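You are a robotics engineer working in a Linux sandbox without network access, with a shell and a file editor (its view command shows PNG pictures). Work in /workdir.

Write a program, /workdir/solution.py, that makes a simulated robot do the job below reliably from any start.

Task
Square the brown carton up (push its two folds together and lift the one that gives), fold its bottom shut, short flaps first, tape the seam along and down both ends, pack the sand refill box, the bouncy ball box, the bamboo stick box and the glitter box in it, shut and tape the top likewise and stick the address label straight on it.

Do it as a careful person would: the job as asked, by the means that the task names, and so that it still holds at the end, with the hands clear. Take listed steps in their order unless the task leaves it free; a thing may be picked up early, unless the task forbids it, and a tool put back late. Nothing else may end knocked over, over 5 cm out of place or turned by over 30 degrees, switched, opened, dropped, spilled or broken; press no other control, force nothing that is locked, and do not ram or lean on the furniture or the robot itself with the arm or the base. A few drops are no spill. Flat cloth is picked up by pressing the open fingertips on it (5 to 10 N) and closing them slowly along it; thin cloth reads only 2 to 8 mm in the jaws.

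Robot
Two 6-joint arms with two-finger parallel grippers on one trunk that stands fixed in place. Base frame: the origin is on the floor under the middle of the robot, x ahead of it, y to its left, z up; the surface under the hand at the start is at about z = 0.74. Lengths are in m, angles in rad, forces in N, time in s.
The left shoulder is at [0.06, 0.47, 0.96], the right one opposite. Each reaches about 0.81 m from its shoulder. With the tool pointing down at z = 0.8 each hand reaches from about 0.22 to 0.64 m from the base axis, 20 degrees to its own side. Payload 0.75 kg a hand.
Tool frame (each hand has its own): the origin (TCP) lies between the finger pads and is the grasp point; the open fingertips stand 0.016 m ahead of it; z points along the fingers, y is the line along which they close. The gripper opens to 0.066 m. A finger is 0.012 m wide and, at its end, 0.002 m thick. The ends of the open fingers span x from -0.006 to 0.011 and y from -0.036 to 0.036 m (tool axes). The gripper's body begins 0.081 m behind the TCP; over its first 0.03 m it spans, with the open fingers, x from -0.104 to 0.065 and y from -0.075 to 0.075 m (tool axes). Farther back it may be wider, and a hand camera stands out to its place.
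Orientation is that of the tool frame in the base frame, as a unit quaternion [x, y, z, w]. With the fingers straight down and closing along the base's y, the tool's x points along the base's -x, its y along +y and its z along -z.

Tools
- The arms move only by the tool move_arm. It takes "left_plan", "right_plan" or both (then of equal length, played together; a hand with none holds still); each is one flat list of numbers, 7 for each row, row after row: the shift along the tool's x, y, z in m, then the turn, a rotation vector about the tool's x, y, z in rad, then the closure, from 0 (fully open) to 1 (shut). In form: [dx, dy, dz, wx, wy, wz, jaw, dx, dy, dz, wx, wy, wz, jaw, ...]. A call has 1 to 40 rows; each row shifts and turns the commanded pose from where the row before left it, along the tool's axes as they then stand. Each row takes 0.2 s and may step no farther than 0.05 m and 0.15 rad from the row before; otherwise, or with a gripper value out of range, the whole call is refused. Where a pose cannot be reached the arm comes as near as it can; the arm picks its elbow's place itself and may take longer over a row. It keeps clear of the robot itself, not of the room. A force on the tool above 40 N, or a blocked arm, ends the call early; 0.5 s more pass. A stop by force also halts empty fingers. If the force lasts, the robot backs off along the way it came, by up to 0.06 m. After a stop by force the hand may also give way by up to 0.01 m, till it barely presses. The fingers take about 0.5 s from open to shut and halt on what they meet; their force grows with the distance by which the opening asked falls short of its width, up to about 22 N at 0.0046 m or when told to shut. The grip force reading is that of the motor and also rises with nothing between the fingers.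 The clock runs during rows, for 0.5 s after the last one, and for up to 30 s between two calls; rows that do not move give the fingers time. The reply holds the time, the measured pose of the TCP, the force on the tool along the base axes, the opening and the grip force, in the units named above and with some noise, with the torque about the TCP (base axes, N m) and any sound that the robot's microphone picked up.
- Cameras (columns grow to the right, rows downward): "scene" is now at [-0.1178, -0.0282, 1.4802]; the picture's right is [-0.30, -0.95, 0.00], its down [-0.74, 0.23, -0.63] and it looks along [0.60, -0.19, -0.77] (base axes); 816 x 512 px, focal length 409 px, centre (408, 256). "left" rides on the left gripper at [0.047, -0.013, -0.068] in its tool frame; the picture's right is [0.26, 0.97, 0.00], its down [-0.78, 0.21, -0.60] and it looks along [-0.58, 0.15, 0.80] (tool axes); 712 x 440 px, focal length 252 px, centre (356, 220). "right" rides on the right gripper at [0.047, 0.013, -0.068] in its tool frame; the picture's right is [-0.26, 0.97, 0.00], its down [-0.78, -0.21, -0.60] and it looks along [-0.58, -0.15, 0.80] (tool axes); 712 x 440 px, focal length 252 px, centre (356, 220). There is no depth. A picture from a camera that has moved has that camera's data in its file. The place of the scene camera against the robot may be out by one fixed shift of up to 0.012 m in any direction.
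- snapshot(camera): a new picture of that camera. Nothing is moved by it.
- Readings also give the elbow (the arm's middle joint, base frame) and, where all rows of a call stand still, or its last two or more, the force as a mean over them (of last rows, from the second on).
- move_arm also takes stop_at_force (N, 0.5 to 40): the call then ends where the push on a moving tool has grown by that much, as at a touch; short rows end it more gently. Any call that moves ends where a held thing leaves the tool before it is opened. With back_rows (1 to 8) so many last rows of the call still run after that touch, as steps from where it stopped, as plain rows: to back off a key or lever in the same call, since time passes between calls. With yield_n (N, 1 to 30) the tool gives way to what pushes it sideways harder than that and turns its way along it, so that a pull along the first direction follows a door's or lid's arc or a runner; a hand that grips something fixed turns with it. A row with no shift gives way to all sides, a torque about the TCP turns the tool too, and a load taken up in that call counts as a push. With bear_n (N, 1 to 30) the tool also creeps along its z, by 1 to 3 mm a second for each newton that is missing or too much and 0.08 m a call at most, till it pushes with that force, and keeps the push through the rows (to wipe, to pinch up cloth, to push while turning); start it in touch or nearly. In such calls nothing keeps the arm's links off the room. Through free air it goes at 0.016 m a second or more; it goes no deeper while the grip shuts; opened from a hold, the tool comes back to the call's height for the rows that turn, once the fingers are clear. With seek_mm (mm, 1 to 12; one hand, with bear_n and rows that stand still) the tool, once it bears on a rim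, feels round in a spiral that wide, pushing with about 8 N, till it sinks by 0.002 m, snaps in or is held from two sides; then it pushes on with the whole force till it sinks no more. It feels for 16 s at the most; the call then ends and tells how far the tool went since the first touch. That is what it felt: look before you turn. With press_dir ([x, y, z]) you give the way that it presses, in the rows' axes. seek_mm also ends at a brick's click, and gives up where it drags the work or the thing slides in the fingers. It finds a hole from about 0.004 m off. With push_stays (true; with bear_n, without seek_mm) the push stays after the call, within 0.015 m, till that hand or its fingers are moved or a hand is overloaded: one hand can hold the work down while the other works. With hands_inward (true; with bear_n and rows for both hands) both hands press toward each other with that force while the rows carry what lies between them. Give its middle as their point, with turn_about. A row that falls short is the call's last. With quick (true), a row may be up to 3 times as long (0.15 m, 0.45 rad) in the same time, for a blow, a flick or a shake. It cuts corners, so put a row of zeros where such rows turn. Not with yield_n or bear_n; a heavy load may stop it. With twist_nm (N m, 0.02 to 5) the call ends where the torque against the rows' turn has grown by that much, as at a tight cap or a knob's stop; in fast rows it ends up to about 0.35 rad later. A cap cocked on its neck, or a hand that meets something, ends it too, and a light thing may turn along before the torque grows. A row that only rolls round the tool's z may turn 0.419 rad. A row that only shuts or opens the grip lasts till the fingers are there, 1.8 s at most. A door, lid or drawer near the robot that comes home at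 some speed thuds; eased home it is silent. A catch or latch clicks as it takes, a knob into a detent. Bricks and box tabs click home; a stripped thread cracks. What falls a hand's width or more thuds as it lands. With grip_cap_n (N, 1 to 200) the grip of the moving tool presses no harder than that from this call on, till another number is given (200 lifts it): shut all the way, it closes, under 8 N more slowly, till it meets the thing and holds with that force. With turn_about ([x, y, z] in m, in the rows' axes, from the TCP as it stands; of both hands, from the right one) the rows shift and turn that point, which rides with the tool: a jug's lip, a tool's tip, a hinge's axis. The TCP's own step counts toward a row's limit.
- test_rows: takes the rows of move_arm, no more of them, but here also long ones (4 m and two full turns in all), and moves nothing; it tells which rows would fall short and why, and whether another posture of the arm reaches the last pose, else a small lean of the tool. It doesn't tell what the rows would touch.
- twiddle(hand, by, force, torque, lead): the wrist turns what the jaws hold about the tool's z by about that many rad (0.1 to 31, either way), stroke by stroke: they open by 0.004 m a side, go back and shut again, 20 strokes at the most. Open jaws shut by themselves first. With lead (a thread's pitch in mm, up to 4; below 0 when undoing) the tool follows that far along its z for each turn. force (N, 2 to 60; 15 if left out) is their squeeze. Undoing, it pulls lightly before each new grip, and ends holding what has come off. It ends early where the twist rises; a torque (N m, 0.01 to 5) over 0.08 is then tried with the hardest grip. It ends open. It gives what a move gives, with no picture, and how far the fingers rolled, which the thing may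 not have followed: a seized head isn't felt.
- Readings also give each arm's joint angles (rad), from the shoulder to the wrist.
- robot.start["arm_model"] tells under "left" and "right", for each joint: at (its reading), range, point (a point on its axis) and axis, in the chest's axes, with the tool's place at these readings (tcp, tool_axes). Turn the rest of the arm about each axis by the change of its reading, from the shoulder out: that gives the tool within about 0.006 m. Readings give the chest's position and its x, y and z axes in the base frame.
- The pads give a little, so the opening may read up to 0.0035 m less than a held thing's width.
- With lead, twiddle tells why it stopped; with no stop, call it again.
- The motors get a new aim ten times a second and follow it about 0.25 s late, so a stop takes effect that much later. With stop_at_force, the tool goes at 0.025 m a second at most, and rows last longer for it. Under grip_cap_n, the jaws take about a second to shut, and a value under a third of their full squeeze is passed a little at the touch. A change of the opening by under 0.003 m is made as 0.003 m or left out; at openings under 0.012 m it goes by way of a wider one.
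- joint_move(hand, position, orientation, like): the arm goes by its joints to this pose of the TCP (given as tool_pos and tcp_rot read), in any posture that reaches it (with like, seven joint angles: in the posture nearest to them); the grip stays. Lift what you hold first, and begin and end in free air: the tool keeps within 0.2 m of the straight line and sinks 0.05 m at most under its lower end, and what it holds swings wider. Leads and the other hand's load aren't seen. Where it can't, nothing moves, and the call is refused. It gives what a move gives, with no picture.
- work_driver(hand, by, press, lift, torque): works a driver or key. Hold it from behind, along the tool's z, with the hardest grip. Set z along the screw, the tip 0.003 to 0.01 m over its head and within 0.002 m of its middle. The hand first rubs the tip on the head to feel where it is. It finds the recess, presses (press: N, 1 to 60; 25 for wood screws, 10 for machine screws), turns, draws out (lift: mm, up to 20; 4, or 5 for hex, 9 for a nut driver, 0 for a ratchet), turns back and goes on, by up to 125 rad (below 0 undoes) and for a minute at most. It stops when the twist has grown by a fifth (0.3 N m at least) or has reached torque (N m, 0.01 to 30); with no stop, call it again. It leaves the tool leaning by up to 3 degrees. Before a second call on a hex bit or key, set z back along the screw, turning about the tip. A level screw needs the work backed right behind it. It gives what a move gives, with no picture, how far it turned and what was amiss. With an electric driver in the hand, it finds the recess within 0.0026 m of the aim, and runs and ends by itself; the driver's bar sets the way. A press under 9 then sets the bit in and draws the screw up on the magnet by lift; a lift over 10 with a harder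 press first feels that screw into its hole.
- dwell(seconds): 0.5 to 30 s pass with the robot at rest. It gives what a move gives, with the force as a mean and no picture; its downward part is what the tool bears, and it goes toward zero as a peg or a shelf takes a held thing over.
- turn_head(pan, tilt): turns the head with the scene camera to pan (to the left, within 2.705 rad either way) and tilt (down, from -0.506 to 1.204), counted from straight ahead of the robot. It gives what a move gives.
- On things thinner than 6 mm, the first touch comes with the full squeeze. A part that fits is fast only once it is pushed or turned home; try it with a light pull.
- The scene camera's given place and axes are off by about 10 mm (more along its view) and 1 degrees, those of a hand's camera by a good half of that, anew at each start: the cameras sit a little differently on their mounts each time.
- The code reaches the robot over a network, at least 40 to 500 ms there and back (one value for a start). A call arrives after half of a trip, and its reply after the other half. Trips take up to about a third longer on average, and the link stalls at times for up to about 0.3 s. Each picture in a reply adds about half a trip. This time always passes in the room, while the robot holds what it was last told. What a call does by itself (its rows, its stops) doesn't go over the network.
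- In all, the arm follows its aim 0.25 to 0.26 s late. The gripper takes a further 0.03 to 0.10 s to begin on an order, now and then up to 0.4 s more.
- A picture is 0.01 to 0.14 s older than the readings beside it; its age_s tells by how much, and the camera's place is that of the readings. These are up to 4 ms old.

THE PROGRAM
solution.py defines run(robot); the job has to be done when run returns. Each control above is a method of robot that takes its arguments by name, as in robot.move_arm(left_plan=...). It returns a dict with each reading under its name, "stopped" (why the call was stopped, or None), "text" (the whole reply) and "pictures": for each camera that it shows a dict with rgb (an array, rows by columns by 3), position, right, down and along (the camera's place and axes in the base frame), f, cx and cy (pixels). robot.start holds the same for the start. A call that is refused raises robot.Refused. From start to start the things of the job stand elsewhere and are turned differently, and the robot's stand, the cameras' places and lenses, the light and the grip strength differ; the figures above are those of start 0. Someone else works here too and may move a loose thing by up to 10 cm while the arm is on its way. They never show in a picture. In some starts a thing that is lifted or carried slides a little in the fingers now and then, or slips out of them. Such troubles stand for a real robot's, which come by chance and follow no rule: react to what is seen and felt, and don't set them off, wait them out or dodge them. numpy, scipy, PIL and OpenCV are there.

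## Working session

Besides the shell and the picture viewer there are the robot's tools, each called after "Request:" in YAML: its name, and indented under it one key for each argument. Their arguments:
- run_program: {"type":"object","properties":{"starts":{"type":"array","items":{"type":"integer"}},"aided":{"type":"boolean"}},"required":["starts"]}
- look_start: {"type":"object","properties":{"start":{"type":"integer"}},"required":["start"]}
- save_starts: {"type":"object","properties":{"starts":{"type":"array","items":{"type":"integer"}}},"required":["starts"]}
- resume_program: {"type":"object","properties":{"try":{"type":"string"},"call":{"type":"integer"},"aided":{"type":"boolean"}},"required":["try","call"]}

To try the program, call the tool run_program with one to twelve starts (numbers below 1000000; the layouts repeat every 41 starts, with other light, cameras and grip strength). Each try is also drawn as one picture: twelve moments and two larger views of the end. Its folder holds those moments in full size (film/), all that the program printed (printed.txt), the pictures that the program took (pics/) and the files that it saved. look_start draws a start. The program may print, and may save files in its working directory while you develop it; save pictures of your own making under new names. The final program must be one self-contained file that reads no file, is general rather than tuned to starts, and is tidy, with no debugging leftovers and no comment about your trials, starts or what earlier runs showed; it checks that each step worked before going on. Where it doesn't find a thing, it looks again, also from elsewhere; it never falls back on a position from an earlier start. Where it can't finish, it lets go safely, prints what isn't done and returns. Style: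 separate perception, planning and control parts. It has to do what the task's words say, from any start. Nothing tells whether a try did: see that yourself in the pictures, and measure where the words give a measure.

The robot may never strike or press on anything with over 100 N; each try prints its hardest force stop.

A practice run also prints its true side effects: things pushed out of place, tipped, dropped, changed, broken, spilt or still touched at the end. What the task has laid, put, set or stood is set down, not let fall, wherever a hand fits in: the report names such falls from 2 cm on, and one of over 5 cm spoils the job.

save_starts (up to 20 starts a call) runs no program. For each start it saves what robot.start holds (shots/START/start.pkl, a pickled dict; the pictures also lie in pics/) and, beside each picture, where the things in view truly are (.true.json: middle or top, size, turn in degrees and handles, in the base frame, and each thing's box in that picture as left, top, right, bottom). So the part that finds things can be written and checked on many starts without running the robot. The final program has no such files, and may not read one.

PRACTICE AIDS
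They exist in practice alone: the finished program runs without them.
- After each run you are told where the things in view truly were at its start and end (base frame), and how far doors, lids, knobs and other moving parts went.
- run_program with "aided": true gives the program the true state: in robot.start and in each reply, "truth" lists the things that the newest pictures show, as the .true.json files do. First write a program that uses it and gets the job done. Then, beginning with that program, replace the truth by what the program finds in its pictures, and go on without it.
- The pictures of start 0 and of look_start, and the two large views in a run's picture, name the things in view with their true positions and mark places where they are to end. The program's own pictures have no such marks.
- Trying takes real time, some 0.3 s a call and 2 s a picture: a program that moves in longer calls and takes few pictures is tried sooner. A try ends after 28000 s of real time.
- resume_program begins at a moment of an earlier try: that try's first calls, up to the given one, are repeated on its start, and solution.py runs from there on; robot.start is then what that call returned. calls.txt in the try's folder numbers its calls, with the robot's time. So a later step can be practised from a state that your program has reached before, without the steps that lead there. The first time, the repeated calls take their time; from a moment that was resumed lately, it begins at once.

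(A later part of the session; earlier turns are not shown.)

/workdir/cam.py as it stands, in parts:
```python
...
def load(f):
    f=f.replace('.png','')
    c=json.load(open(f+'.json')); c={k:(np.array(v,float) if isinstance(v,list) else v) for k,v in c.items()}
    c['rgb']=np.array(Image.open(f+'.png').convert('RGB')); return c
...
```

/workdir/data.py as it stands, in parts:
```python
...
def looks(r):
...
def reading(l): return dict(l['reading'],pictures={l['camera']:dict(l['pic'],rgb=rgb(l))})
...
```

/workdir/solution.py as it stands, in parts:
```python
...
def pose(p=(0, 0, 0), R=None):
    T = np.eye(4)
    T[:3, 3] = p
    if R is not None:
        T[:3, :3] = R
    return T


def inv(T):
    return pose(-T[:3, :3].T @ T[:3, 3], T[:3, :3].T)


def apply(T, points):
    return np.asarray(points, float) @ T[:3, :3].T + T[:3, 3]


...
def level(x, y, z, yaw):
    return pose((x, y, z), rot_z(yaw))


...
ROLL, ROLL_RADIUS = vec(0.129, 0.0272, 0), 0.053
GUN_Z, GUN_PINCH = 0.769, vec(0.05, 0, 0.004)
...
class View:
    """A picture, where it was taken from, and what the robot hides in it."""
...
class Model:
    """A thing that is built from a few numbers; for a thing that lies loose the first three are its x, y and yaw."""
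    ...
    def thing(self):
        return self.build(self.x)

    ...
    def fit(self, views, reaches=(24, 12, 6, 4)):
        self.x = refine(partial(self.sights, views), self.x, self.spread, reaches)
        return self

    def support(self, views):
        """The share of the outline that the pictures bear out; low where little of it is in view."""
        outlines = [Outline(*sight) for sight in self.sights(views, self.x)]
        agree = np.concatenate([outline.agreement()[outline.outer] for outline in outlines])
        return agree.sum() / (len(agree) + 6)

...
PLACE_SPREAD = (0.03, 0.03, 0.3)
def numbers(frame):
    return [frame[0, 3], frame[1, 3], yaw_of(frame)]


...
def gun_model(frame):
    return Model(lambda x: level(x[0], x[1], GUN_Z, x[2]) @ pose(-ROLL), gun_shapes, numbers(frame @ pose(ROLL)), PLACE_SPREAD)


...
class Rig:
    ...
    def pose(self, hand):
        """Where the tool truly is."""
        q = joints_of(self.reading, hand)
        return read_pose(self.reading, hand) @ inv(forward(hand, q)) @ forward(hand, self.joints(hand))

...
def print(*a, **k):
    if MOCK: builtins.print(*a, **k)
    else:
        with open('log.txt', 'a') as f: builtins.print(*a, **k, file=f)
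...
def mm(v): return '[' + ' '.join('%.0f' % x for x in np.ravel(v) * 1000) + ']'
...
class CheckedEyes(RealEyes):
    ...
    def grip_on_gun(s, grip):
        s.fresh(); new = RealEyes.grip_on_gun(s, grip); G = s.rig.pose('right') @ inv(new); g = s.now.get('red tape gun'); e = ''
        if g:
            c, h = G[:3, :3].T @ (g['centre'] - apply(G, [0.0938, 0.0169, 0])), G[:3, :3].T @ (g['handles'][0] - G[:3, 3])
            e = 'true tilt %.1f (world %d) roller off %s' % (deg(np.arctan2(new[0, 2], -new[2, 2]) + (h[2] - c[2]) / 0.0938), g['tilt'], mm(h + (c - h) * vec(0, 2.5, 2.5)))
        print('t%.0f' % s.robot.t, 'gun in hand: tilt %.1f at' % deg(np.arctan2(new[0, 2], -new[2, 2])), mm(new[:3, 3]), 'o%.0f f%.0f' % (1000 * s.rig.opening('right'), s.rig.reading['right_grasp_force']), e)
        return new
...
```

```bash
cd /workdir; sed -n 1,589p src/see.py
```

```text
# ---------------------------------------------------- perception: pictures

COLOURS = {"card": (-60, 26, 0.17), "tape": (-60, 20, 0.56), "red": (-12, 20, 0.3), "blue": (135, 35, 0.2),
           "green": (-138, 42, 0.11), "purple": (52, 32, 0.17), "table": (-130, 36, 0.09)}  # hue, its tolerance, least saturation
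BOX_COLOURS = {SAND: "red", BALL: "blue", BAMBOO: "green", GLITTER: "purple"}
CALIBRATION = {"left": slice(0, 12), "right": slice(12, 24), "scene": slice(24, 30)}  # joint offsets, then the camera's mount
CALIBRATION_SPREAD = np.r_[np.tile(np.repeat((0.015, 0.05, 0.004, 0.01), 3), 2), np.repeat((0.013, 0.018), 3)]
FINGER = np.array([[x, y, z] for z, xs, ys in ((0.019, (-0.009, 0.013), (-0.003, 0.006)), (-0.045, (-0.024, 0.024), (-0.003, 0.03)))
                   for x in xs for y in ys])
FINGER_ROOT = np.array(list(product((-0.045, 0.02), (0.0, 0.055), (-0.045, -0.066))))
HAND_CAMERA, HAND_CAMERA_AXIS = vec(0.047, 0, -0.068), vec(-0.59, 0, 0.81)
STAND_EDGE = np.array(list(product((0.125, 0.191), (-0.7, 0.7), (STAND - 0.01, STAND + 0.003))))


def ramp(v, width):
    return np.clip(v / width + 0.5, 0, 1)


def twist(v):
    return pose(v[:3], turn(v[3:]))


def sample(image, uv):
    uv = np.asarray(uv, np.float32) - 0.5
    return cv2.remap(image, uv[..., 0], uv[..., 1], cv2.INTER_LINEAR, borderMode=cv2.BORDER_REPLICATE)


class View:
    """A picture, where it was taken from, and what the robot hides in it."""

    def __init__(self, camera, reading, calibration, loads):
        picture = reading["pictures"][camera]
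        self.camera, self.f, self.centre = camera, picture["f"], vec(picture["cx"], picture["cy"])
        self.given = pose(picture["position"], axes(picture["along"], picture["down"]))
        self.joints = {hand: joints_of(reading, hand) for hand in HANDS}
        self.openings = {hand: reading[hand + "_opening"] for hand in HANDS}
        self.rgb = cv2.GaussianBlur(np.asarray(picture["rgb"], np.float32), (0, 0), 0.7)
        red, green, blue = np.moveaxis(np.log(self.rgb + 8), 2, 0)
        self.hue, self.saturation = deg(np.arctan2(blue - green, red - green)), np.hypot(blue - green, red - green)
        self.brightness, self.masks, self.loads = self.rgb.max(axis=2), {}, loads
        self.calibrate(calibration)

    def placed(self, calibration):
        """The way from the base frame into the camera's."""
        own = calibration[CALIBRATION[self.camera]]
        T = self.given @ twist(own[-6:])
        if self.camera in HANDS:
            q = self.joints[self.camera]
            T = forward(self.camera, q + own[:6]) @ inv(forward(self.camera, q)) @ T
        return inv(T)

    def calibrate(self, calibration):
        self.inward = self.placed(calibration)
        self.blind = self.painted(apply(self.inward, [STAND_EDGE] if self.camera == "scene" else np.zeros((0, 8, 3))))
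        for hand in HANDS:
            q = self.joints[hand] + calibration[CALIBRATION[hand]][:6]
            T, elbow, wrist, _ = chain(hand, q)
            fingers = [(part + (0, self.openings[hand] / 2, 0)) * (1, s, 1) for s in (1, -1) for part in (FINGER, FINGER_ROOT)]
            self.blind |= self.painted(apply(self.inward @ T, fingers))
            if hand != self.camera:
                links = [[*(a + (b - a) * s), 0.04] for a, b in ((wrist, elbow), (elbow, SHOULDER[hand])) for s in np.linspace(0, 1, 9)]
                balls = np.vstack([arm_balls(hand, q, self.loads[hand])[7:], links])
                self.blind |= self.painted(apply(self.inward, balls[:, None, :3] + CORNERS * (0.85 * balls[:, 3] + 0.004)[:, None, None]))
        self.blind[[0, -1]] = self.blind[:, [0, -1]] = 1

    def pixels(self, points):
        """Pixels of points in the camera's frame."""
        return self.centre + self.f * points[..., :2] / np.maximum(points[..., 2:], 0.004)

    def on_plane(self, uv, z):
        """The point at height z that is seen at a pixel."""
        T = inv(self.inward)
        ray = T[:3, :3] @ (*((uv - self.centre) / self.f), 1)
        return T[:3, 3] + ray * (z - T[2, 3]) / ray[2]

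    def painted(self, parts, shrink=1):
        """A mask of convex parts that are given in the camera's frame."""
        mask = np.zeros([n // shrink for n in self.hue.shape], np.uint8)
        parts = parts[parts[..., 2].max(axis=1) > 0.01]
        for corners in np.clip((self.pixels(parts) / shrink - 0.5) * 8, -1e5, 1e5).astype(np.int32):
            cv2.fillConvexPoly(mask, cv2.convexHull(corners), 1, shift=3)
        return mask

    def mask(self, colour):
        """How surely each pixel belongs to a thing of the colour."""
        if colour not in self.masks:
            if colour == "white":
                mask = ramp(0.15 - self.saturation, 0.08) * ramp(self.brightness - 135, 50)
            else:
                hue, tolerance, least = COLOURS[colour]
                mask = ramp(tolerance - np.abs(wrap(self.hue - hue, 360)), 10) * ramp(self.saturation - least, 0.08)
            if colour == "green":
                greenness = -self.saturation * np.cos(rad(self.hue))
                pale = mask * (greenness < 0.25)
                table = (cv2.blur(greenness * pale, (45, 45)) + 0.003) / (cv2.blur(pale, (45, 45)) + 0.02)
                mask *= ramp(greenness - table - 0.075, 0.05)
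            if colour == "table":
                mask *= 1 - self.mask("green")
            elif colour == "card":
                mask = np.maximum(mask, ramp(self.rgb[..., 0] - 250, 6) * ramp(self.saturation - 0.03, 0.04))
            elif colour in BOX_COLOURS.values():
                mask = np.maximum(mask, 0.8 * self.filled(mask, 25 if colour == "green" else 5))
            self.masks[colour] = mask.astype(np.float32)
        return self.masks[colour]

    @staticmethod
    def filled(mask, bridge):
        """The patches of a mask, joined over gaps of so many pixels, together with the print that they enclose."""
        solid = cv2.morphologyEx((mask > 0.5).astype(np.uint8), cv2.MORPH_OPEN, np.ones((2, 2))) if bridge > 5 else mask > 0.5
        closed = cv2.morphologyEx(solid.astype(np.uint8), cv2.MORPH_CLOSE, np.ones((bridge, bridge)))
        hulls = np.zeros_like(closed)
        for contour in cv2.findContours(closed, cv2.RETR_EXTERNAL, cv2.CHAIN_APPROX_SIMPLE)[0]:
            hull = cv2.convexHull(contour)
            if cv2.contourArea(contour) > 0.2 * cv2.contourArea(hull) > 5:
                cv2.fillConvexPoly(hulls, hull, 1)
        return cv2.erode(hulls, np.ones((3, 3)))

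    def overlap(self, shapes):
        """How well the shapes (colour, parts) cover pixels of their colours, in pixels."""
        total = 0.0
        for colour, parts in shapes:
            if (colour, 2) not in self.masks:
                worth = (1.25 * self.mask(colour) - 0.25 - 0.75 * self.mask("table")) * (1 - self.blind)
                self.masks[colour, 2] = cv2.resize(worth, None, fx=0.5, fy=0.5, interpolation=cv2.INTER_AREA)
            covered = self.painted(apply(self.inward, parts), 2)
            total += 4 * cv2.mean(self.masks[colour, 2], covered)[0] * cv2.countNonZero(covered)
        return total

    def blobs(self, colour):
        """The middles of the largest patches of a colour."""
        mask = cv2.morphologyEx(((self.mask(colour) > 0.5) & (self.blind == 0)).astype(np.uint8), cv2.MORPH_CLOSE, np.ones((5, 5)))
        if colour == "card":
            mask = cv2.morphologyEx(mask, cv2.MORPH_OPEN, np.ones((17, 17)))
        _, _, stats, middles = cv2.connectedComponentsWithStats(mask)
        return [middles[i] + 0.5 for i in 1 + np.argsort(-stats[1:, cv2.CC_STAT_AREA]) if stats[i, cv2.CC_STAT_AREA] > 30]


# ------------------------------------------------ perception: fitting shapes

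class Outline:
    """Points on the visible outline of convex parts (in the camera's frame), and the picture's edges near them."""

    def __init__(self, view, colour, parts, spacing=0.006, only=None):
        self.view, self.colour = view, colour
        i, j = np.triu_indices(parts.shape[1], 1)
        planes = np.cross(parts[:, i], parts[:, j])
        planes /= np.linalg.norm(planes, axis=2, keepdims=True) + 1e-12
        sides = planes @ parts.transpose(0, 2, 1)
        facing = (sides.max(axis=2) < 1e-7).astype(int) - (sides.min(axis=2) > -1e-7)
        part, edge = np.nonzero(facing if only is None else facing * (np.arange(len(parts)) == only)[:, None])
        counts = np.round(np.linalg.norm(parts[part, i[edge]] - parts[part, j[edge]], axis=1) / spacing - 0.2).astype(int)
        share = np.concatenate([np.zeros(0)] + [(np.arange(n) + 0.5) / n for n in counts])
        part, edge = np.repeat(part, counts), np.repeat(edge, counts)
        self.part, self.ends, self.share = part, (i[edge], j[edge]), share[:, None]
        outward, points = planes[part, edge] * facing[part, edge, None], self.points(parts)
        uv, (rows, columns) = view.pixels(points), view.blind.shape
        seen = (points[:, 2] > 0.03) & (view.blind[np.clip(uv[:, 1], 0, rows - 1).astype(int), np.clip(uv[:, 0], 0, columns - 1).astype(int)] == 0)
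        behind = np.full(len(part), np.inf)
        if len(parts) > 1:
            behind = self.depth_behind(parts, points + outward * (0.002 + 1.5 * points[:, 2:] / view.f))
        keep = seen & (behind > 0.012)
        self.part, self.ends, self.share = part[keep], (i[edge][keep], j[edge][keep]), self.share[keep]
        self.uv, self.depth, self.outer = uv[keep], points[keep, 2], np.isinf(behind[keep])
        self.normal = outward[keep, :2] / np.linalg.norm(outward[keep, :2], axis=1, keepdims=True)

    def points(self, parts):
        return parts[..., self.part, self.ends[0], :] * (1 - self.share) + parts[..., self.part, self.ends[1], :] * self.share

    @staticmethod
    def depth_behind(slabs, points):
        """How far behind each point its line of sight first meets one of the slabs."""
        into = np.linalg.inv((slabs[:, [4, 2, 1]] - slabs[:, :1]) / 2)
        origin, ray = -slabs.mean(axis=1, keepdims=True) @ into, points @ into + 1e-12
        a, b = (-1 - origin) / ray, (1 - origin) / ray
        enter, leave = np.minimum(a, b).max(axis=2), np.maximum(a, b).min(axis=2)
        return (np.where((enter < leave) & (leave > 0), enter, np.inf).min(axis=0) - 1) * np.linalg.norm(points, axis=1)

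    def match(self, reach):
        """For each point: how many pixels farther out the best edge within reach lies, and how clear it is (0 to 1)."""
        view, reach = self.view, int(reach)
        if len(self.uv) == 0:
            return np.zeros(0), np.zeros(0)
        across = np.arange(-reach - 4, reach + 5)
        lines = self.uv[:, None] + across[:, None] * self.normal[:, None]
        beside = (self.normal[:, ::-1] * (1.5, -1.5))[:, None]
        rgb, own, table = (sum(sample(image, lines + k * beside) for k in (-1, 0, 1)) / 3
                           for image in (view.rgb, view.mask(self.colour), view.mask("table")))
        step = np.linalg.norm(rgb[:, 2:] - rgb[:, :-2], axis=2) / (rgb[:, 1:-1].mean(axis=2) + 60)
        inside, outside = np.maximum(own[:, :-8], own[:, 2:-6]), np.minimum(own[:, 6:-2], own[:, 8:])
        change = inside * (1 - outside) * (0.5 + 0.5 * table[:, 6:-2]) * (1 - table[:, 2:-6])
        clear = (1 - np.exp(-step[:, 3:-3] / 0.15)) * np.where(self.outer[:, None], change, 0.6)
        clear *= (sample(view.blind, lines)[:, 4:-4] == 0) & (step[:, 3:-3] >= np.maximum(step[:, 2:-4], step[:, 4:-2]))
        best, rows = np.argmax(clear * np.exp(-0.7 * (across[4:-4] / reach) ** 2), axis=1), np.arange(len(lines))
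        a, b, c = (step[rows, best + k] for k in (2, 3, 4))
        return best - reach + np.clip(0.5 * (c - a) / np.maximum(2 * b - a - c, 1e-6), -0.5, 0.5), clear[rows, best]

    def agreement(self, within=0.002):
        """For each point: whether a clear edge lies on it."""
        offset, clear = self.match(4 + 1000 * within)
        return (clear > 0.12) & (np.abs(offset) < 1 + within * self.view.f / self.depth)


def refine(sights, x, spread, reaches):
    """Fit the numbers x to the pictures' edges. `sights(x)` lists (view, colour, parts in the camera's frame)."""
    free, first, x = np.nonzero(spread)[0], np.array(x, float), np.array(x, float)
    for reach in reaches:
        tries = [sights(x)] + [sights(x + 0.01 * spread * (np.arange(len(x)) == i)) for i in free]
        rows = []
        for k, sight in enumerate(tries[0]):
            outline, view = Outline(*sight), sight[0]
            offset, clear = outline.match(reach * (0.5 if view.camera == "scene" else 1) + 1)
            moved = ((view.pixels(outline.points(np.array([t[k][2] for t in tries[1:]]))) - outline.uv) * outline.normal).sum(axis=2)
            noise = np.hypot(0.6, np.where(outline.outer, 0.001, 0.003) * view.f / outline.depth)
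            rows.append(np.column_stack([100 * moved.T / noise[:, None], offset / noise, 0.1 * reach / noise, clear * (clear > 0.1)]))
        rows = np.vstack(rows)
        J, miss, slack, clear = rows[:, :-3], *rows[:, -3:].T
        change, prior = np.zeros(len(free)), (x - first)[free] / spread[free]
        for soft in (4, 2, 1, 1):
            weight = 0.15 * clear / (1 + ((miss - J @ change) / (soft * (1 + slack))) ** 2)
            change = np.linalg.solve(J.T @ (weight[:, None] * J) + np.eye(len(free)), J.T @ (weight * miss) - prior)
        x[free] += change * spread[free]
    return x


def climb(score, x, step):
    """A nearby x with a higher score."""
    x, step, best, halvings = np.array(x, float), np.array(step, float), score(x), 0
    for _ in range(16):
        before = best
        for i, sign in product(np.nonzero(step)[0], (1, -1)):
            y = x + sign * step * (np.arange(len(x)) == i)
            best, x = max((best, x), (score(y), y), key=lambda k: k[0])
        if best == before:
            step, halvings = step / 2, halvings + 1
            if halvings == 3:
                break
    return x


class Model:
    """A thing that is built from a few numbers; for a thing that lies loose the first three are its x, y and yaw."""

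    def __init__(self, build, shapes_of, x, spread):
        self.build, self.shapes_of, self.x, self.spread = build, shapes_of, np.array(x, float), np.array(spread, float)

    def thing(self):
        return self.build(self.x)

    def shapes(self, x):
        return self.shapes_of(self.build(x))

    def sights(self, views, x):
        shapes = self.shapes(x)
        return [(view, colour, apply(view.inward, parts)) for view in views for colour, parts in shapes]

    def fit(self, views, reaches=(24, 12, 6, 4)):
        self.x = refine(partial(self.sights, views), self.x, self.spread, reaches)
        return self

    def support(self, views):
        """The share of the outline that the pictures bear out; low where little of it is in view."""
        outlines = [Outline(*sight) for sight in self.sights(views, self.x)]
        agree = np.concatenate([outline.agreement()[outline.outer] for outline in outlines])
< truncated lines 266-288 >
...core(value):
            x = np.where(np.arange(len(self.x)) == index, value, self.x)
            outlines = [Outline(*sight, only=part) for sight in self.sights(views, x)]
            return sum((outline.agreement(0.005) - 0.5).sum() for outline in outlines)

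        self.x[index] = max(values, key=lambda v: score(v) - ((v - self.x[index]) / self.spread[index]) ** 2)


def prism(middle, radius, *heights):
    return np.array([[[*(middle[:2] + radius * vec(np.cos(a), np.sin(a))), z]
                      for z in heights for a in np.linspace(0, 2 * np.pi, 24, endpoint=False)]])


GUN_SHAPES = [("red", CORNERS[None] * (0.0636, 0.0095, 0.015) + (0.005, 0.001, 0)), ("red", prism(ROLL, 0.038, 0.024)),
              ("tape", prism(ROLL, ROLL_RADIUS, -0.025, 0.024))]
PLACE_SPREAD = (0.03, 0.03, 0.3)


def numbers(frame):
    return [frame[0, 3], frame[1, 3], yaw_of(frame)]


def gun_shapes(frame):
    return [(colour, apply(frame, parts)) for colour, parts in GUN_SHAPES]


def gun_model(frame):
    return Model(lambda x: level(x[0], x[1], GUN_Z, x[2]) @ pose(-ROLL), gun_shapes, numbers(frame @ pose(ROLL)), PLACE_SPREAD)


def held_gun_model(frame):
    """The gun as it may have slid and turned in the fingers."""
    return Model(lambda x: frame @ pose(GUN_PINCH) @ twist(x) @ pose(-GUN_PINCH), gun_shapes, np.zeros(6),
                 (0.005, 0.001, 0.004, 0.015, 0.1, 0.015))


def label_model(frame):
    corners = CORNERS[None, ::2] * LABEL_HALF
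    return Model(lambda x: level(x[0], x[1], frame[2, 3], wrap(x[2], np.pi)), lambda T: [("white", apply(T, corners))],
                 numbers(frame), PLACE_SPREAD)


def box_model(name, box):
    return Model(lambda x: Box(level(x[0], x[1], box.frame[2, 3], x[2]), box.size),
                 lambda b: [(BOX_COLOURS[name], b.corners()[None])], numbers(box.frame), PLACE_SPREAD)


def carton_model(carton, skew_spread=0.04, flap_spread=4):
    def lying(x):
        return Carton.lying_on(level(x[0], x[1], TABLE, x[2]) @ pose(WIDE * np.cos(x[3]) * EY), x[3])

    def standing(x):
        return Carton(level(x[0], x[1], carton.frame[2, 3], x[2]), x[3], [x[4:], carton.flaps[1]])

    def shapes(c):
        return [("card", c.panels())]

    if carton.lies():
        return Model(lying, shapes, [*carton.frame[:2, 3], yaw_of(carton.ground()), carton.skew], (*PLACE_SPREAD, skew_spread))
    return Model(standing, shapes, [*numbers(carton.frame), carton.skew, *carton.flaps[0]],
                 np.r_[PLACE_SPREAD, skew_spread, np.ones(4) * flap_spread])


def found(views, model_for, colour, z, yaws, most=4, within=lambda place: True):
    """The best fit of a thing to any patch of its colour in the robot's reach, as (merit, model)."""
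    best, places = (-np.inf, None), []
    for place in (view.on_plane(uv, z) for view in views for uv in view.blobs(colour)[:3 * most]):
        if -0.15 < place[0] < 0.74 and -0.74 < place[1] < 0.45 and within(place) and all(np.linalg.norm(place - p) > 0.03 for p in places):
            places.append(place)
    for place in places[:most]:
        model = model_for().search(views, [place], yaws).fit(views, (10, 6, 4))
        best = max(best, (model.merit(views), model), key=lambda k: k[0])
    return best


def slot_darkness(view, ground):
    """How dark the flat carton is where the slots between its upper flaps should be."""
    x, y = np.meshgrid(np.r_[np.linspace(-0.11, -0.06, 8), np.linspace(0.06, 0.11, 8)], np.linspace(-0.052, -0.028, 25))
    uv = view.pixels(apply(view.inward @ ground, np.dstack([x, y, np.full(x.shape, 0.01)])))
    shade, seen = sample(view.brightness, uv), sample(view.blind, uv).max(axis=0) == 0
    return (1 - shade.min(axis=0) / np.median(shade, axis=0))[seen].sum() / (seen.sum() + 1)


def table_bounds(view):
    """The x of the table's near edge and of the foot of the leaflet, and the y of the table's left edge."""
    xs, ys = np.arange(0.18, 0.85, 0.003), np.arange(-0.6, 0.5, 0.003)
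    x, y = np.meshgrid(xs, ys, indexing="ij")
    uv = view.pixels(apply(view.inward, np.dstack([x, y, np.full(x.shape, TABLE)])))
    table = cv2.morphologyEx((sample(view.mask("table"), uv) > 0.5).astype(np.uint8), cv2.MORPH_OPEN, np.ones((3, 3)))
    _, patches, stats, _ = cv2.connectedComponentsWithStats(table)
    if len(stats) < 2:
        raise Trouble("the table is not in sight")
    main = patches == 1 + np.argmax(stats[1:, cv2.CC_STAT_AREA])
    front, left = xs[np.argmax(main.sum(axis=1) > 25)], ys[::-1][np.argmax(main.sum(axis=0)[::-1] > 25)]
    ends = (table * x).max(axis=0)[(ys > left - 0.6) & (ys < left - 0.25)]
    return front, np.median(ends), left


def calibrated(views, models, calibration):
    """Fit the calibration and the things' places to many pictures at once."""
    cuts = np.cumsum([len(calibration)] + [len(model.x) for model in models])[:-1]
    last = {}

    def remembered(key, function, x):
        if key not in last or not np.array_equal(last[key][0], x):
            last[key] = x, function()
        return last[key][1]

    def sights(x):
        own, *rest = np.split(x, cuts)
        shapes = [shape for model, y in zip(models, rest) for shape in remembered(model, partial(model.shapes, y), y)]
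        inward = [remembered(view, partial(view.placed, own), own[CALIBRATION[view.camera]]) for view in views]
        return [(view, colour, apply(T, parts)) for view, T in zip(views, inward) for colour, parts in shapes]

    x = refine(sights, np.concatenate([calibration] + [model.x for model in models]),
               np.concatenate([CALIBRATION_SPREAD] + [model.spread for model in models]), (45, 30, 18, 10, 6, 4, 3))
    calibration, *rest = np.split(x, cuts)
    for model, y in zip(models, rest):
        model.x = y
    return calibration


# --------------------------------------------- perception: keeping up to date

HEAD_PAN, HEAD_TILT = -0.15, 1.0
FLAT = rad(2)


def yaws_to(end, step):
    return rad(np.arange(0, end, step))


def find_flat_carton(views):
    flat = Carton.lying_on(pose(TABLE * EZ), FLAT)
    merit, model = found(views, partial(carton_model, flat, 0.005), "card", TABLE, yaws_to(180, 15))
    if model is not None:
        turned = model.x + np.pi * (np.arange(4) == 2)
        model.x = max((model.x, turned), key=lambda x: slot_darkness(views[0], model.build(x).ground()))
    return merit, model


def find_gun(views):
    return found(views, partial(gun_model, np.eye(4)), "tape", GUN_Z + 0.01, yaws_to(360, 20))


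def find_label(views):
    merit, model = found(views, partial(label_model, pose(LABEL_Z * EZ)), "white", LABEL_Z, yaws_to(180, 20), 6,
                         lambda p: p[0] > 0.35 and p[1] > -0.3)
    return merit - 0.45, model


def find_box(views, name, floors=(TABLE,), tumbled=False, others=()):
    """A box on one of the floors, but not within other things; `tumbled` allows for any face being up."""
    def possible(z, place):
        return (place[0] < 0.187) == (z == STAND) and (len(others) == 0 or clearance(place, np.array(others)) > 0.012)

    a, b, c = BOX_SIZES[name]
    fits = [found(views, partial(box_model, name, Box(pose((z + size[2] / 2) * EZ), size)), BOX_COLOURS[name], z + 0.02,
                  yaws_to(180, 20), within=partial(possible, z))
            for z in floors for size in [(a, b, c), (a, c, b), (b, c, a)][:3 if tumbled else 1]]
    return max(fits, key=lambda k: k[0])


class Eyes:
    """Takes the pictures and keeps the room's record of the things up to date."""

    SURE = 0.55

    def __init__(self, robot, rig, room):
        self.robot, self.rig, self.room = robot, rig, room
        self.calibration = np.zeros(len(CALIBRATION_SPREAD))

    def view(self, camera, hide_loads=True):
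        reading = {**self.rig.reading, **self.robot.snapshot(camera=camera)}
        return View(camera, reading, self.calibration, {hand: self.rig.arms[hand].load if hide_loads else None for hand in HANDS})

    def views_of(self, point):
        """Pictures from the head, and from each hand that is near the point and faces it."""
        def faces(T):
            way = apply(inv(T), point) - HAND_CAMERA
            return np.linalg.norm(way) < 0.38 and unit(way) @ HAND_CAMERA_AXIS > 0.55

        return [self.view(camera) for camera in ["scene"] + [hand for hand in HANDS if faces(self.rig.pose(hand))]]

    def record(self, models):
        room, things = self.room, {name: model.thing() for name, model in models.items()}
        room.carton, room.gun, room.feeder = (things.get(name) for name in ("carton", "gun", "label"))
        room.boxes = {name: things[name] for name in BOX_SIZES if name in things}

    def survey(self, stand_back):
        """Find all things, and calibrate the arms and cameras on them."""
        finders = {"carton": find_flat_carton, "gun": find_gun, "label": find_label,
                   **{name: partial(find_box, name=name) for name in BOX_SIZES}}
        missing = list(finders)
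        for attempt, pan in enumerate((0, 0, 0.15, -0.15)):
            self.robot.turn_head(pan=HEAD_PAN + pan, tilt=HEAD_TILT)
            stand_back()
            first = self.view("scene")
            self.room.table_front, self.room.leaflet_front, self.room.table_left = table_bounds(first)
            fits = {name: find([first]) for name, find in finders.items()}
            models = {name: model for name, (merit, model) in fits.items() if merit > 0.65}
            if "carton" not in models:
                continue
            self.record(models)
            views = self.hand_views(stand_back, 6 + attempt)
            views.insert(0, self.view("scene"))
            if any(model.support(views[:1]) < 0.5 * model.support([first]) for model in models.values()):
                continue
            calibration = calibrated(views, list(models.values()), self.calibration)
            for view in views:
                view.calibrate(calibration)
            models = {name: models[name] if name in models and models[name].support(views) > self.SURE else find(views)[1]
                      for name, find in finders.items()}
            missing = [name for name, model in models.items() if model is None or model.support(views) < 0.45]
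            if not missing:
                self.calibration = calibration
                for hand in HANDS:
                    self.rig.set_offset(hand, calibration[CALIBRATION[hand]][:6])
                self.room.table_front, self.room.leaflet_front, self.room.table_left = table_bounds(views[0])
                return self.record(models)
        raise Trouble(f"the {' and the '.join(missing)} cannot be found")

    def hand_views(self, stand_back, count):
        rig, views = self.rig, []
        blocks = np.vstack([self.room.blocks(), [block(np.eye(4), (0.18, -1, 0), (1.2, 0.5, 0.785))]])
        for hand in HANDS:
            for q in survey_postures(hand, self.room.carton.frame[:3, 3], blocks, rig.arms[hand].aim, count):
                with suppress(Trouble):
                    rig.travel(blocks, **{hand: q})
                views.append(self.view(hand))
            stand_back()
        return views

    def followed(self, name, views, models, find):
        """The model that fits best where it was expected; failing that, the thing is searched for afresh."""
        model = max((model.fit(views) for model in models), key=lambda m: m.merit(views))
        if model.support(views) < self.SURE:
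            model = max([model] + [m for m in find(views)[1:] if m is not None], key=lambda m: m.merit(views))
        if model.support(views) < 0.4:
            raise Trouble(f"the {name} is not in sight")
        return model

    def carton(self, skews=(), flaps=(), others=()):
        """The carton. It may have been opened to one of the skews, have had the listed flaps folded, or be one of the others."""
        old = self.room.carton
        guesses = [Carton.lying_on(old.ground(), rad(skew)) for skew in skews] or [old, *others]
        views, spread = self.views_of(old.frame[:3, 3]), 0.1 if skews else 0.04

        def search(views):
            places = [shifted(old.frame, (x, y, 0))[:3, 3] for x, y in product(np.linspace(-0.1, 0.1, 5), repeat=2)]
            models = [carton_model(guess, spread) for guess in guesses]
            return [None] + [m.search(views[:1], places, m.x[2] + vec(-0.5, 0, 0.5)).fit(views) for m in models]

        model = self.followed("carton", views, [carton_model(guess, spread) for guess in guesses], search)
        for k in flaps:
            model.scan(views, 4 + k, np.arange(-42, 100, 6), 3 * k + 1)
        self.room.carton = model.fit(views, (6, 4)).thing()
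        return self.room.carton

    def box(self, name):
        old = self.room.boxes[name]
        find = partial(find_box, name=name, floors=(TABLE, STAND), tumbled=True, others=self.room.gun_blocks())
        self.room.boxes[name] = box = self.followed(name, self.views_of(old.frame[:3, 3]), [box_model(name, old)], find).thing()
        if box.frame[:3, 0] @ old.frame[:3, 0] < 0:
            box.frame = box.frame @ level(0, 0, 0, np.pi)
        return box

    def gun(self):
        self.room.gun = self.followed("tape gun", self.views_of(apply(self.room.gun, ROLL)), [gun_model(self.room.gun)], find_gun).thing()
        return self.room.gun

    def everything(self):
        """Look for all loose things anew."""
        room = self.room
        looks = [self.carton] * (room.carton is not None) + [self.gun] * (room.gun is not None)
        for look in looks + [partial(self.box, name) for name in room.boxes]:
            with suppress(Trouble):
                look()

    def grip_on_gun(self, grip):
        """The tool's pose in the frame of the gun that it holds."""
        tool, views = self.rig.pose("right"), [self.view(camera, False) for camera in ("right", "scene")]
        views[0].blind[1:-1, 1:-1] = 0
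        return inv(held_gun_model(tool @ inv(grip)).fit(views, (40, 24, 12, 8, 4, 4)).thing()) @ tool

    def feeder(self):
        old = self.room.feeder
        self.room.feeder = self.followed("label", self.views_of(old[:3, 3]), [label_model(old)], find_label).thing()
        return self.room.feeder

    def label_on(self, rim):
        """The label's frame in that of the carton's top, or None if it does not lie there."""
        views, top = self.views_of(rim[:3, 3]), lifted(rim, BOARD)
        places = [apply(top, (x, y, 0)) for x, y in product((-0.03, 0, 0.03), (-0.02, 0.02))]
        model = label_model(top).search(views[:1], places, yaw_of(top) + vec(-0.3, 0, 0.3)).fit(views, (10, 6, 4))
        return inv(rim) @ model.thing() if model.merit(views) > 0.7 else None

    def shows(self, name, box):
        """Whether the box's colour is seen on its top face."""
        top = box.corners()[None, 1::2]
        return any((view.mask(BOX_COLOURS[name]) * view.painted(apply(view.inward, top)) * (1 - view.blind)).sum()
                   > 0.00025 * (view.f / np.linalg.norm(apply(view.inward, top[0, 0]))) ** 2 for view in self.views_of(top[0, 0]))
```

```bash
cd /workdir; cat p1.py; cat p6.py | head -40; sed -n 262,292p src/see.py; grep -h "th\(2[0-9]\|3[0-9]\|2\) fl" runs/073_start*/log.txt | grep slr | grep -v "th2 fl.*th-\?0 \[" | awk '{print $4}' | tr '\n' ' '; ls runs/073_start9/pics | head -5
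```

```text
import sys, data, cv2, numpy as np
class Refused(Exception): pass
ims = []
for r in sys.argv[2:]:
    L = data.looks(r); st = int(sys.argv[1])
    for cam in ('right', 'left', 'scene'):
        l = [l for l in L if l['step'] == st and l['camera'] == cam][0]
        im = cv2.imread(l['file'])
        ims.append(cv2.resize(im[100:380, 200:650] if cam == 'scene' else im, (530, 330)))
cv2.imwrite('/tmp/a.png', np.vstack([np.hstack(ims[i:i + 3]) for i in range(0, len(ims), 3)]))
from data import *
from solution import *
from builtins import print
import time
class R:
    def __init__(s,L): s.L=L; s.i=0
    def turn_head(s,**k): pass
    def snapshot(s,camera):
        l=s.L[s.i]; s.i+=1; assert l['camera']==camera; return reading(l)
class A: load=None; aim=np.zeros(6)
class Rg:
    reading={}; arms=dict(left=A,right=A)
    def set_offset(s,*a): pass
for n in (0,1,14,22,28):
    L=looks(f'056_start{n}'); T=truth(f'056_start{n}',L); room=Room(); e=Eyes(R(L),Rg(),room); t=time.time()
    e.hand_views=lambda sb,c:[e.view(l['camera']) for l in L[1:-1]]
    e.survey(lambda:0); tc=true_carton(T.values())
    er=lambda A,B,p=2*np.pi:mm((A-B)[:2,3])+'%.1f'%deg(wrap(yaw_of(A)-yaw_of(B),p))
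    print(n,'%.1fs'%(time.time()-t),er(room.carton.ground(),tc.ground()),er(room.gun,true_gun(T['red tape gun'])),er(room.feeder,true_label(T['address label'])),*[er(b.frame,true_box(T[k]).frame,np.pi) for k,b in room.boxes.items()],mm([room.table_front,room.leaflet_front,room.table_left]))
# table bounds for the mock, with the scene camera put right by the truth
B={}
for n in range(31):
    v=View('scene',pickle.load(open(f'shots/{n}/start.pkl','rb')),np.zeros(30),dict(left=None,right=None)); T=truth(f'x_start{n}')
    m=find_box([v],SAND)[1]; e=true_box(T[SAND]).frame[:2,3]-m.x[:2]; f,l,y=table_bounds(v); B[n]=(f+e[0],l+e[0],y+e[1]) if y>0 else (0.24,0.72,0.25)
print(*[mm(b) for b in B.values()]); pickle.dump(B,open('v/bounds.pkl','wb'))
    def support(self, views):
        """The share of the outline that the pictures bear out; low where little of it is in view."""
        outlines = [Outline(*sight) for sight in self.sights(views, self.x)]
        agree = np.concatenate([outline.agreement()[outline.outer] for outline in outlines])
        return agree.sum() / (len(agree) + 6)

    def merit(self, views):
        """The support, and half as much again where the thing's colours fill its outline."""
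        shapes = self.shapes(self.x)
        area = sum((view.painted(apply(view.inward, parts)) > view.blind).sum() for view in views for _, parts in shapes)
        return self.support(views) + 0.5 * sum(view.overlap(shapes) for view in views) / (area + 50)

    def search(self, views, places, yaws):
        """Take the place and yaw at which the thing best covers its colours."""
        def score(x):
            shapes = self.shapes(x)
            return sum(view.overlap(shapes) * (1 if view.camera == "scene" else 0.1) for view in views)

        seeds = sorted((np.r_[place[:2], yaw, self.x[3:]] for place in places for yaw in yaws), key=score)[-2:]
        step = np.r_[0.012, 0.012, 0.12, np.zeros(len(self.x) - 3)]
        step[3:4] = 0.5 * self.spread[3:4]
        self.x = max((climb(score, seed, step) for seed in seeds), key=score)
        return self

    def scan(self, views, index, values, part):
        """Take the value of one number at which most of a part's outline meets edges."""
        def score(value):
            x = np.where(np.arange(len(self.x)) == index, value, self.x)
            outlines = [Outline(*sight, only=part) for sight in self.sights(views, x)]
            return sum((outline.agreement(0.005) - 0.5).sum() for outline in outlines)

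sup0.94 sup0.93 sup0.90 sup0.88 sup0.94 sup0.93 sup0.95 sup0.87 sup0.87 sup0.90 sup0.43 sup0.44 sup0.96 sup0.94 sup0.93 sup0.94 sup0.89 sup0.88 sup0.93 sup0.90 sup0.87 sup0.93 sup0.89 sup0.92 sup0.90 sup0.92 sup0.96 sup0.94 sup0.88 sup0.91 sup0.94 sup0.97 sup0.94 sup0.94 sup0.92 sup0.95 sup0.95 sup0.91 sup0.74 sup0.78 sup0.77 000_left.json
000_left.png
000_right.json
000_right.png
000_scene.json
```

```bash
cd /workdir; cat src/plan.py; grep -n "^def \|^[A-Z_, ]* =" src/kin.py
```

```text
# -------------------------------------------------- planning: ways of the arms

HAND_BALLS = np.array(
    [[0, s * y, z, r] for s in (1, -1) for y, z, r in ((0.033, 0.012, 0.004), (0.04, -0.03, 0.018), (0.055, -0.10, 0.024))]
    + [[0, 0, 0.012, 0.004], [0, 0, -0.105, 0.03], [0, 0, -0.15, 0.036], [0, 0, -0.2, 0.042],
       [0.05, 0, -0.08, 0.018], [-0.05, 0, -0.105, 0.022], [-0.082, 0, -0.11, 0.028]])
FINGERTIPS, HAND_BODY = [0, 3, 6], [2, 5, 7, 8, 9, 10, 11, 12]
SINGULAR = 0.22
STIFFNESS = vec(200, 200, 300, 60, 60, 20)


def arm_balls(hand, q, load=None):
    """Balls (x, y, z, radius) that cover the hand, what it holds, and the forearm."""
    T, elbow, wrist, _ = chain(hand, q)
    own = HAND_BALLS if load is None else np.vstack([HAND_BALLS, load])
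    forearm = [[*(wrist + (elbow - wrist) * s), 0.04] for s in (0.25, 0.5, 0.75, 1)]
    return np.vstack([np.column_stack([apply(T, own[:, :3]), own[:, 3]]), forearm])


def distances(balls, blocks):
    """The distance of each ball from the nearest obstacle."""
    local = balls[:, :3] @ blocks[:, :3, :3].transpose(0, 2, 1) + blocks[:, None, :3, 3]
    out = np.abs(local) - blocks[:, None, 3, :3]
    return (np.linalg.norm(np.maximum(out, 0), axis=2) + np.minimum(out.max(axis=2), 0)).min(axis=0) - balls[:, 3]


def clearance(points, blocks):
    points = np.reshape(points, (-1, 3))
    return distances(np.column_stack([points, np.zeros(len(points))]), blocks).min()


def separation(a, b):
    return (np.linalg.norm(a[:, None, :3] - b[None, :, :3], axis=2) - a[:, None, 3] - b[None, :, 3]).min()


def ease(way):
    """How well postures keep from the joints' ends, the straight wrist and the stretched elbow: 1 is ample."""
    q = np.atleast_2d(way)
    return min((q - JOINT_LOW).min() / 0.2, (JOINT_HIGH - q).min() / 0.2, (np.abs(q[:, 4]).min() - 0.15) / 0.2,
               (q[:, 2].min() - 0.5) / 0.5)


def follow(hand, poses, q):
    """Joint angles along a close run of poses, beginning at q; None if the arm cannot follow."""
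    way = [q]
    for T in poses:
        q = inverse(hand, T, way[-1])
        if q is None or np.abs(q - way[-1]).max() > 0.8 or q[4] * way[-1][4] < 0:
            return None
        way.append(q)
    return way


def rate(hand, poses, blocks):
    """Merit (1 is ample, 0 is just possible) and first joint angles of each posture that can follow the poses."""
    if not all(postures(hand, T) for T in poses):
        return []
    run, found = through(poses, 0.04, 0.16), []
    for q in postures(hand, poses[0]):
        way = follow(hand, run, q)
        if way is not None:
            balls = np.array([arm_balls(hand, q) for q in way])
            balls[:, FINGERTIPS, 3] -= 0.012
            over_table = (balls[:, HAND_BODY, 2] - balls[:, HAND_BODY, 3]).min() - TABLE
            found.append((min(ease(way), distances(balls.reshape(-1, 4), blocks).min() / 0.02, over_table / 0.012, 1.0), way[0]))
    return found


def choose(hand, options, blocks, near=None):
    """The best of the options (key, poses), listed by preference, as (merit, key, first joint angles)."""
    best, best_worth = (-np.inf, None, None), -np.inf
    for i, (key, poses) in enumerate(options):
        handicap = 0.5 * i / max(len(options), 8)
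        if 1 - handicap <= best_worth:
            break
        for merit, q in rate(hand, poses, blocks):
            detour = 0 if near is None else 0.02 * np.abs(q - near).sum() + 0.1 * (q[4] * near[4] < 0)
            worth = merit - handicap - detour - (merit <= 0)
            if worth > best_worth:
                best, best_worth = (merit, key, q), worth
    return best


def between(corners, step=0.07):
    """Joint angles along straight lines in joint space."""
    return [corners[0]] + [a + (b - a) * s for a, b in zip(corners, corners[1:])
                           for s in np.linspace(0, 1, 2 + int(np.abs(b - a).max() / step))[1:]]


def free_way(hand, start, goal, blocks, other, load=None, wanted=0.025):
    """Corners of a joint path that keeps clear of the obstacles and of the other arm's balls."""
    def room(q):
        balls = arm_balls(hand, q, load)
        return min(distances(balls, blocks).min(), separation(balls, other) - 0.01)

    def raised(q, by):
        return np.clip(q + by * vec(0, -1, 0.25, 0, 0, 0), JOINT_LOW + 0.05, JOINT_HIGH - 0.05)

    def risen(q, by):
        if by == 0:
            return q
        way = follow(hand, steps(forward(hand, q), shifted(forward(hand, q), by * EZ)), q)
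        return way[-1] if way and ease(way[-1]) > 0 else raised(q, 2.2 * by)

    ends = room(start), room(goal)
    best = (-np.inf, None)
    for a, b, c in sorted(product((0, 0.06, 0.14), (0, 0.06, 0.14), (0, 0.3, 0.7)), key=lambda k: np.dot(k, (1, 1, 0.4))):
        first, last = risen(start, a), risen(goal, b)
        middle = [raised((first + last) / 2, c)]
        if start[4] * goal[4] < 0:
            middle = [np.r_[middle[0][:4], (SINGULAR + 0.05) * np.sign(q[4]), middle[0][5]] for q in (start, goal)]
        corners = [start, first, *middle, last, goal]
        way = np.array(between(corners))
        moved = [np.abs(way - q).max(axis=1) for q in (start, goal)]
        needed = np.minimum(wanted, np.minimum(ends[0] + 0.04 * moved[0], ends[1] + 0.04 * moved[1]) - 0.004)
        spare = min(room(q) - n for q, n in zip(way, needed))
        best = max(best, (spare, corners), key=lambda k: k[0])
        if spare >= 0:
            break
    if best[0] < -0.02:
        raise Trouble(f"there is no free way for the {hand} arm")
    return best[1]


def pushing(hand, q, point, force):
    """The aim with which a point of the tool, held up at posture q, pushes with a force."""
    T, elbow, wrist, joint_axes = chain(hand, q)
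    levers = apply(T, point) - np.array([SHOULDER[hand]] * 2 + [elbow] + [wrist] * 3)
    return q + np.cross(joint_axes, levers) @ force / STIFFNESS
3:EX, EY, EZ = np.eye(3)
7:def vec(*v):
11:def unit(v):
16:def turn(w):
21:def turn_of(R):
30:def rot_x(a):
35:def rot_y(a):
40:def rot_z(a):
45:def wrap(a, period=2 * np.pi):
49:def pose(p=(0, 0, 0), R=None):
50:    T = np.eye(4)
57:def inv(T):
61:def apply(T, points):
65:def shifted(T, d):
69:def level(x, y, z, yaw):
73:def yaw_of(T):
77:def cross(a, b):
81:def axes(z, y):
88:def blend(A, B, s):
89:    R = A[:3, :3] @ turn(s * turn_of(A[:3, :3].T @ B[:3, :3]))
93:def gap(A, B):
99:def steps(A, B, shift=0.03, angle=0.12):
106:def through(poses, shift=0.03, angle=0.12):
113:HANDS = ("left", "right")
114:SIDE = {"left": 1, "right": -1}
115:JAW_SPAN, TIP = 0.066, 0.016
116:SHOULDER = {"left": vec(0.06, 0.47, 0.96), "right": vec(0.06, -0.47, 0.96)}
117:JOINT_SIGN = {"left": vec(-1, 1, 1, -1, 1, -1), "right": np.ones(6)}
118:JOINT_LOW = vec(-3.05, -1.81, 0.04, -3.05, -1.83, -3.05)
119:JOINT_HIGH = vec(3.05, 1.22, 3.10, 3.05, 2.19, 3.05)
120:UPPER_ARM, FOREARM, HAND = vec(0.05955, 0, 0.3), 0.3, 0.1997
121:FLANGE = np.array([[0.0, 0, 1], [0, 1, 0], [-1, 0, 0]])
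124:def joints_of(reading, hand):
128:def chain(hand, q):
137:    T = pose(wrist + HAND * R5[:, 0], R5 @ rot_x(q[5]) @ FLANGE)
141:def forward(hand, q):
145:def postures(hand, T, margin=0.03):
155:    M = (rot_z(arm[0]) @ rot_y(arm[1] + arm[2] - np.pi / 2)).T @ T[:3, :3] @ FLANGE.T
165:def inverse(hand, T, near, margin=0.03):
```

```bash
cd /workdir; cat data.py; cat > u1.py <<'E'
from data import *
from solution import *
from builtins import print
for n in range(12):
    r=f'073_start{n}'; L=looks(r); D=pickle.load(open(f'runs/{r}/states.pkl','rb')); cal=pickle.loads(D[1]['state'])['eyes']['calibration']
    out=[]
    for i,l in enumerate(L):
        if 'take_gun' in l['tag'] and l['camera']=='right':
            v=View('right',reading(l),cal,l['loads']); s=View('scene',reading(L[i-1]),cal,l['loads']); g0=l['room']['gun']
            m=gun_model(g0).fit([s,v]); g=m.thing()
            def M(f): return Model(lambda x: level(x[0], x[1], x[3], x[2]) @ pose(-ROLL), gun_shapes, [*numbers(f @ pose(ROLL)), GUN_Z], (*PLACE_SPREAD,0.01))
            m2=M(g).fit([v],(12,6,4,4)); h=m2.thing()
            out.append('%.2f>%.2f '%(m.support([v]),m2.support([v]))+mm(apply(inv(g)@h,GUN_PINCH)-GUN_PINCH))
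    print(n,*out[:4])
E
timeout 300 python3 u1.py; grep -h "gun in hand" runs/073_start{0,1,2,3,4,5,6,7,8,9,10,11}/log.txt | sed 's/gun in hand: tilt//; s/true tilt//; s/(world.*)//; s/roller off//' | tr '\n' '|' | cut -c1-3000
```

```text
import pickle,glob,os,numpy as np,cv2,solution
def looks(r):
    L=[]; f=open(f'runs/{r}/looks.pkl','rb')
    while True:
        try: L.append(pickle.load(f))
        except EOFError: break
    files=[p for p in sorted(glob.glob(f'runs/{r}/pics/*.png')) if not os.path.basename(p).startswith('000')]
    files=files[len(files)-len(L):]
    for l,p in zip(L,files): l['file']=p; assert l['camera'] in p,(l['camera'],p)
    S=solution; last={h:S.aside(np.array([0,0,0,0,1.,0])) for h in S.HANDS}
    for i,l in enumerate(L):
        if 'left_joint angles' in l['reading']: continue
        q=dict(last)
        for m in L[max(0,i-2):i+3]:
            h=m['camera']
            if h!='scene' and (m is l or (abs(m['n']-l['n'])<=2 and 'carton' in m['tag'] and 'carton' in l['tag'])):
                p=m['pic']; T=S.pose(p['position'],S.axes(p['along'],p['down']))@S.inv(CAM[h]); P=S.postures(h,T,-0.1)
                if P: q[h]=min(P,key=lambda a:abs(a[3])+abs(a[5])+9*(a[4]<0)*(m['step']==0))
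        for h in S.HANDS: l['reading'][h+'_joint angles']=np.insert(q[h]*S.JOINT_SIGN[h],2,0); l['reading'][h+'_opening']=0.066
    return L
CAM={h:solution.pose([0.047,-s*0.013,-0.068],solution.axes([-0.58,s*0.15,0.8],[-0.78,s*0.21,-0.6])) for h,s in (('left',1),('right',-1))}
def rgb(l): return cv2.imread(l['file'])[...,::-1].copy()
import json
def reading(l): return dict(l['reading'],pictures={l['camera']:dict(l['pic'],rgb=rgb(l))})
def view(l,cal=np.zeros(30),loads=None): return solution.View(l['camera'],reading(l),cal,loads or dict(left=None,right=None))
def truth(r,L=None):
    n=int(r.split('start')[1]); T={}
    if os.path.exists(f'shots/{n}'): T={t['name']:t for c in ('scene','left','right') for t in json.load(open(f'shots/{n}/pics/000_{c}.true.json'))['things']}
    for l in L or []:
        for t in l['reading'].get('truth') or []: T[t['name']]=t
    return T
def draw(v,sights,reach=4,zoom=1):
    im=np.clip(v.rgb,0,255).astype(np.uint8)[...,::-1].copy(); im[v.blind>0]=im[v.blind>0]*0.7+np.array([70,0,0])
    im=cv2.resize(im,None,fx=zoom,fy=zoom,interpolation=cv2.INTER_CUBIC)
    for s in sights:
        if s[0] is not v: continue
        o=solution.Outline(*s); off,c=o.match(reach); ok=o.agreement()
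        for uv,n,d,cc,k,outer in zip(o.uv,o.normal,off,c,ok,o.outer):
            p=lambda u:tuple(((u*zoom-0.5)*8).astype(int))
            if cc>0.1: cv2.line(im,p(uv),p(uv+n*d),(0,255,255),1,cv2.LINE_AA,3)
            cv2.circle(im,p(uv),8,((0,160,0) if outer else (255,120,0)) if k else (0,0,255),-1,cv2.LINE_AA,3)
    return im
def sheet(ims,cols,f='/tmp/a.png',scale=1):
    h=max(i.shape[0] for i in ims); w=max(i.shape[1] for i in ims); ims=[np.pad(i,((0,h-i.shape[0]),(0,w-i.shape[1]),(0,0))) for i in ims]; ims+=[ims[0]*0]*(-len(ims)%cols)
    cv2.imwrite(f,cv2.resize(np.vstack([np.hstack(ims[i:i+cols]) for i in range(0,len(ims),cols)]),None,fx=scale,fy=scale,interpolation=cv2.INTER_AREA))
t364  39.3 at [50 0 2] o22 f22  40.1   [-5 7 -3]|t732  50.7 at [45 -0 -2] o22 f22  53.2   [-5 6 -8]|t779  40.9 at [47 0 -1] o22 f22  41.3   [-4 5 -2]|t895  40.8 at [48 0 2] o22 f22  41.4   [-5 7 -3]|t388  39.2 at [49 0 2] o22 f22  40.2   [-2 2 -2]|t784  39.0 at [49 0 3] o22 f22  39.3   [-3 5 0]|t895  40.9 at [48 -0 1] o22 f22  41.9   [-3 5 -2]|t1007  39.9 at [49 0 1] o22 f22  40.4   [-3 4 -1]|t361  43.1 at [47 -0 3] o22 f32  44.7   [-0 -0 6]|t710  38.7 at [46 0 4] o22 f34  40.0   [-1 1 6]|t822  37.8 at [47 -0 3] o22 f33  39.0   [-0 2 7]|t923  37.8 at [48 0 4] o22 f33  39.0   [-1 -0 7]|t369  40.0 at [51 1 2] o22 f29  40.0   [-1 3 3]|t744  38.7 at [50 0 1] o22 f30  39.0   [-1 6 1]|t863  38.4 at [49 0 -1] o22 f29  38.5   [-1 7 2]|t977  43.2 at [45 0 -3] o22 f29  44.2   [-2 4 1]|t402  41.1 at [49 0 3] o22 f22  41.5   [-4 6 -6]|t807  39.0 at [49 0 2] o22 f22  39.5   [-4 6 -7]|t933  39.6 at [49 0 2] o22 f22  39.1   [-5 6 -4]|t1049  39.5 at [49 0 1] o22 f22  39.5   [-4 5 -6]|t423  39.0 at [48 0 2] o22 f31  37.9   [-1 -0 2]|t878  39.0 at [50 0 3] o22 f31  39.1   [-1 0 -2]|t1006  38.9 at [50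 0 4] o22 f31  39.4   [-2 3 -2]|t1132  38.3 at [50 0 4] o22 f30  39.2   [-1 1 -3]|t408  38.2 at [50 -0 2] o22 f33  38.8   [-6 4 -5]|t523  37.9 at [51 -0 1] o22 f33  38.1   [-6 4 -4]|t642  38.4 at [51 -0 3] o22 f33  38.7   [-6 5 -5]|t1092  38.4 at [49 -0 2] o22 f33  39.2   [-5 4 -7]|t1219  37.6 at [51 -0 4] o22 f33  38.2   [-5 6 -6]|t1339  37.5 at [48 -0 1] o22 f33  38.1   [-5 4 -6]|t365  38.4 at [50 -0 1] o22 f26  39.0   [-3 5 -2]|t735  38.3 at [48 -0 0] o22 f26  39.0   [-3 5 -2]|t854  38.3 at [50 -0 1] o22 f26  38.8   [-3 4 -2]|t962  38.2 at [50 -0 2] o22 f26  39.0   [-4 6 -2]|t384  39.4 at [50 0 0] o22 f33  39.2   [-1 3 4]|t351  34.1 at [53 -0 1] o0 f16 |t386  53.2 at [45 0 0] o22 f21  55.3   [-1 2 -12]|t429  54.7 at [44 0 3] o22 f21  57.5   [-0 3 -15]|t382  37.8 at [49 0 2] o22 f32  38.9   [-4 6 -2]|t430  39.3 at [47 -1 3] o22 f28  40.0   [-2 2 3]|t796  40.1 at [44 -0 0] o22 f28  41.1   [-2 3 3]|t906  39.2 at [49 -0 3] o22 f28  40.1   [-3 2 3]|t1016  39.7 at [49 -0 4] o22 f28  40.0   [-3 3 4]|Traceback (most recent call last):
  File "/workdir/u1.py", line 5, in <module>
    r=f'073_start{n}'; L=looks(r); D=pickle.load(open(f'runs/{r}/states.pkl','rb')); cal=pickle.loads(D[1]['state'])['eyes']['calibration']
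                                                                                         ~~~~~~~~~~~~^^^^^^^^^^^^^^^
AttributeError: Can't get attribute 'Refused' on <module '__main__' from '/workdir/u1.py'>
```

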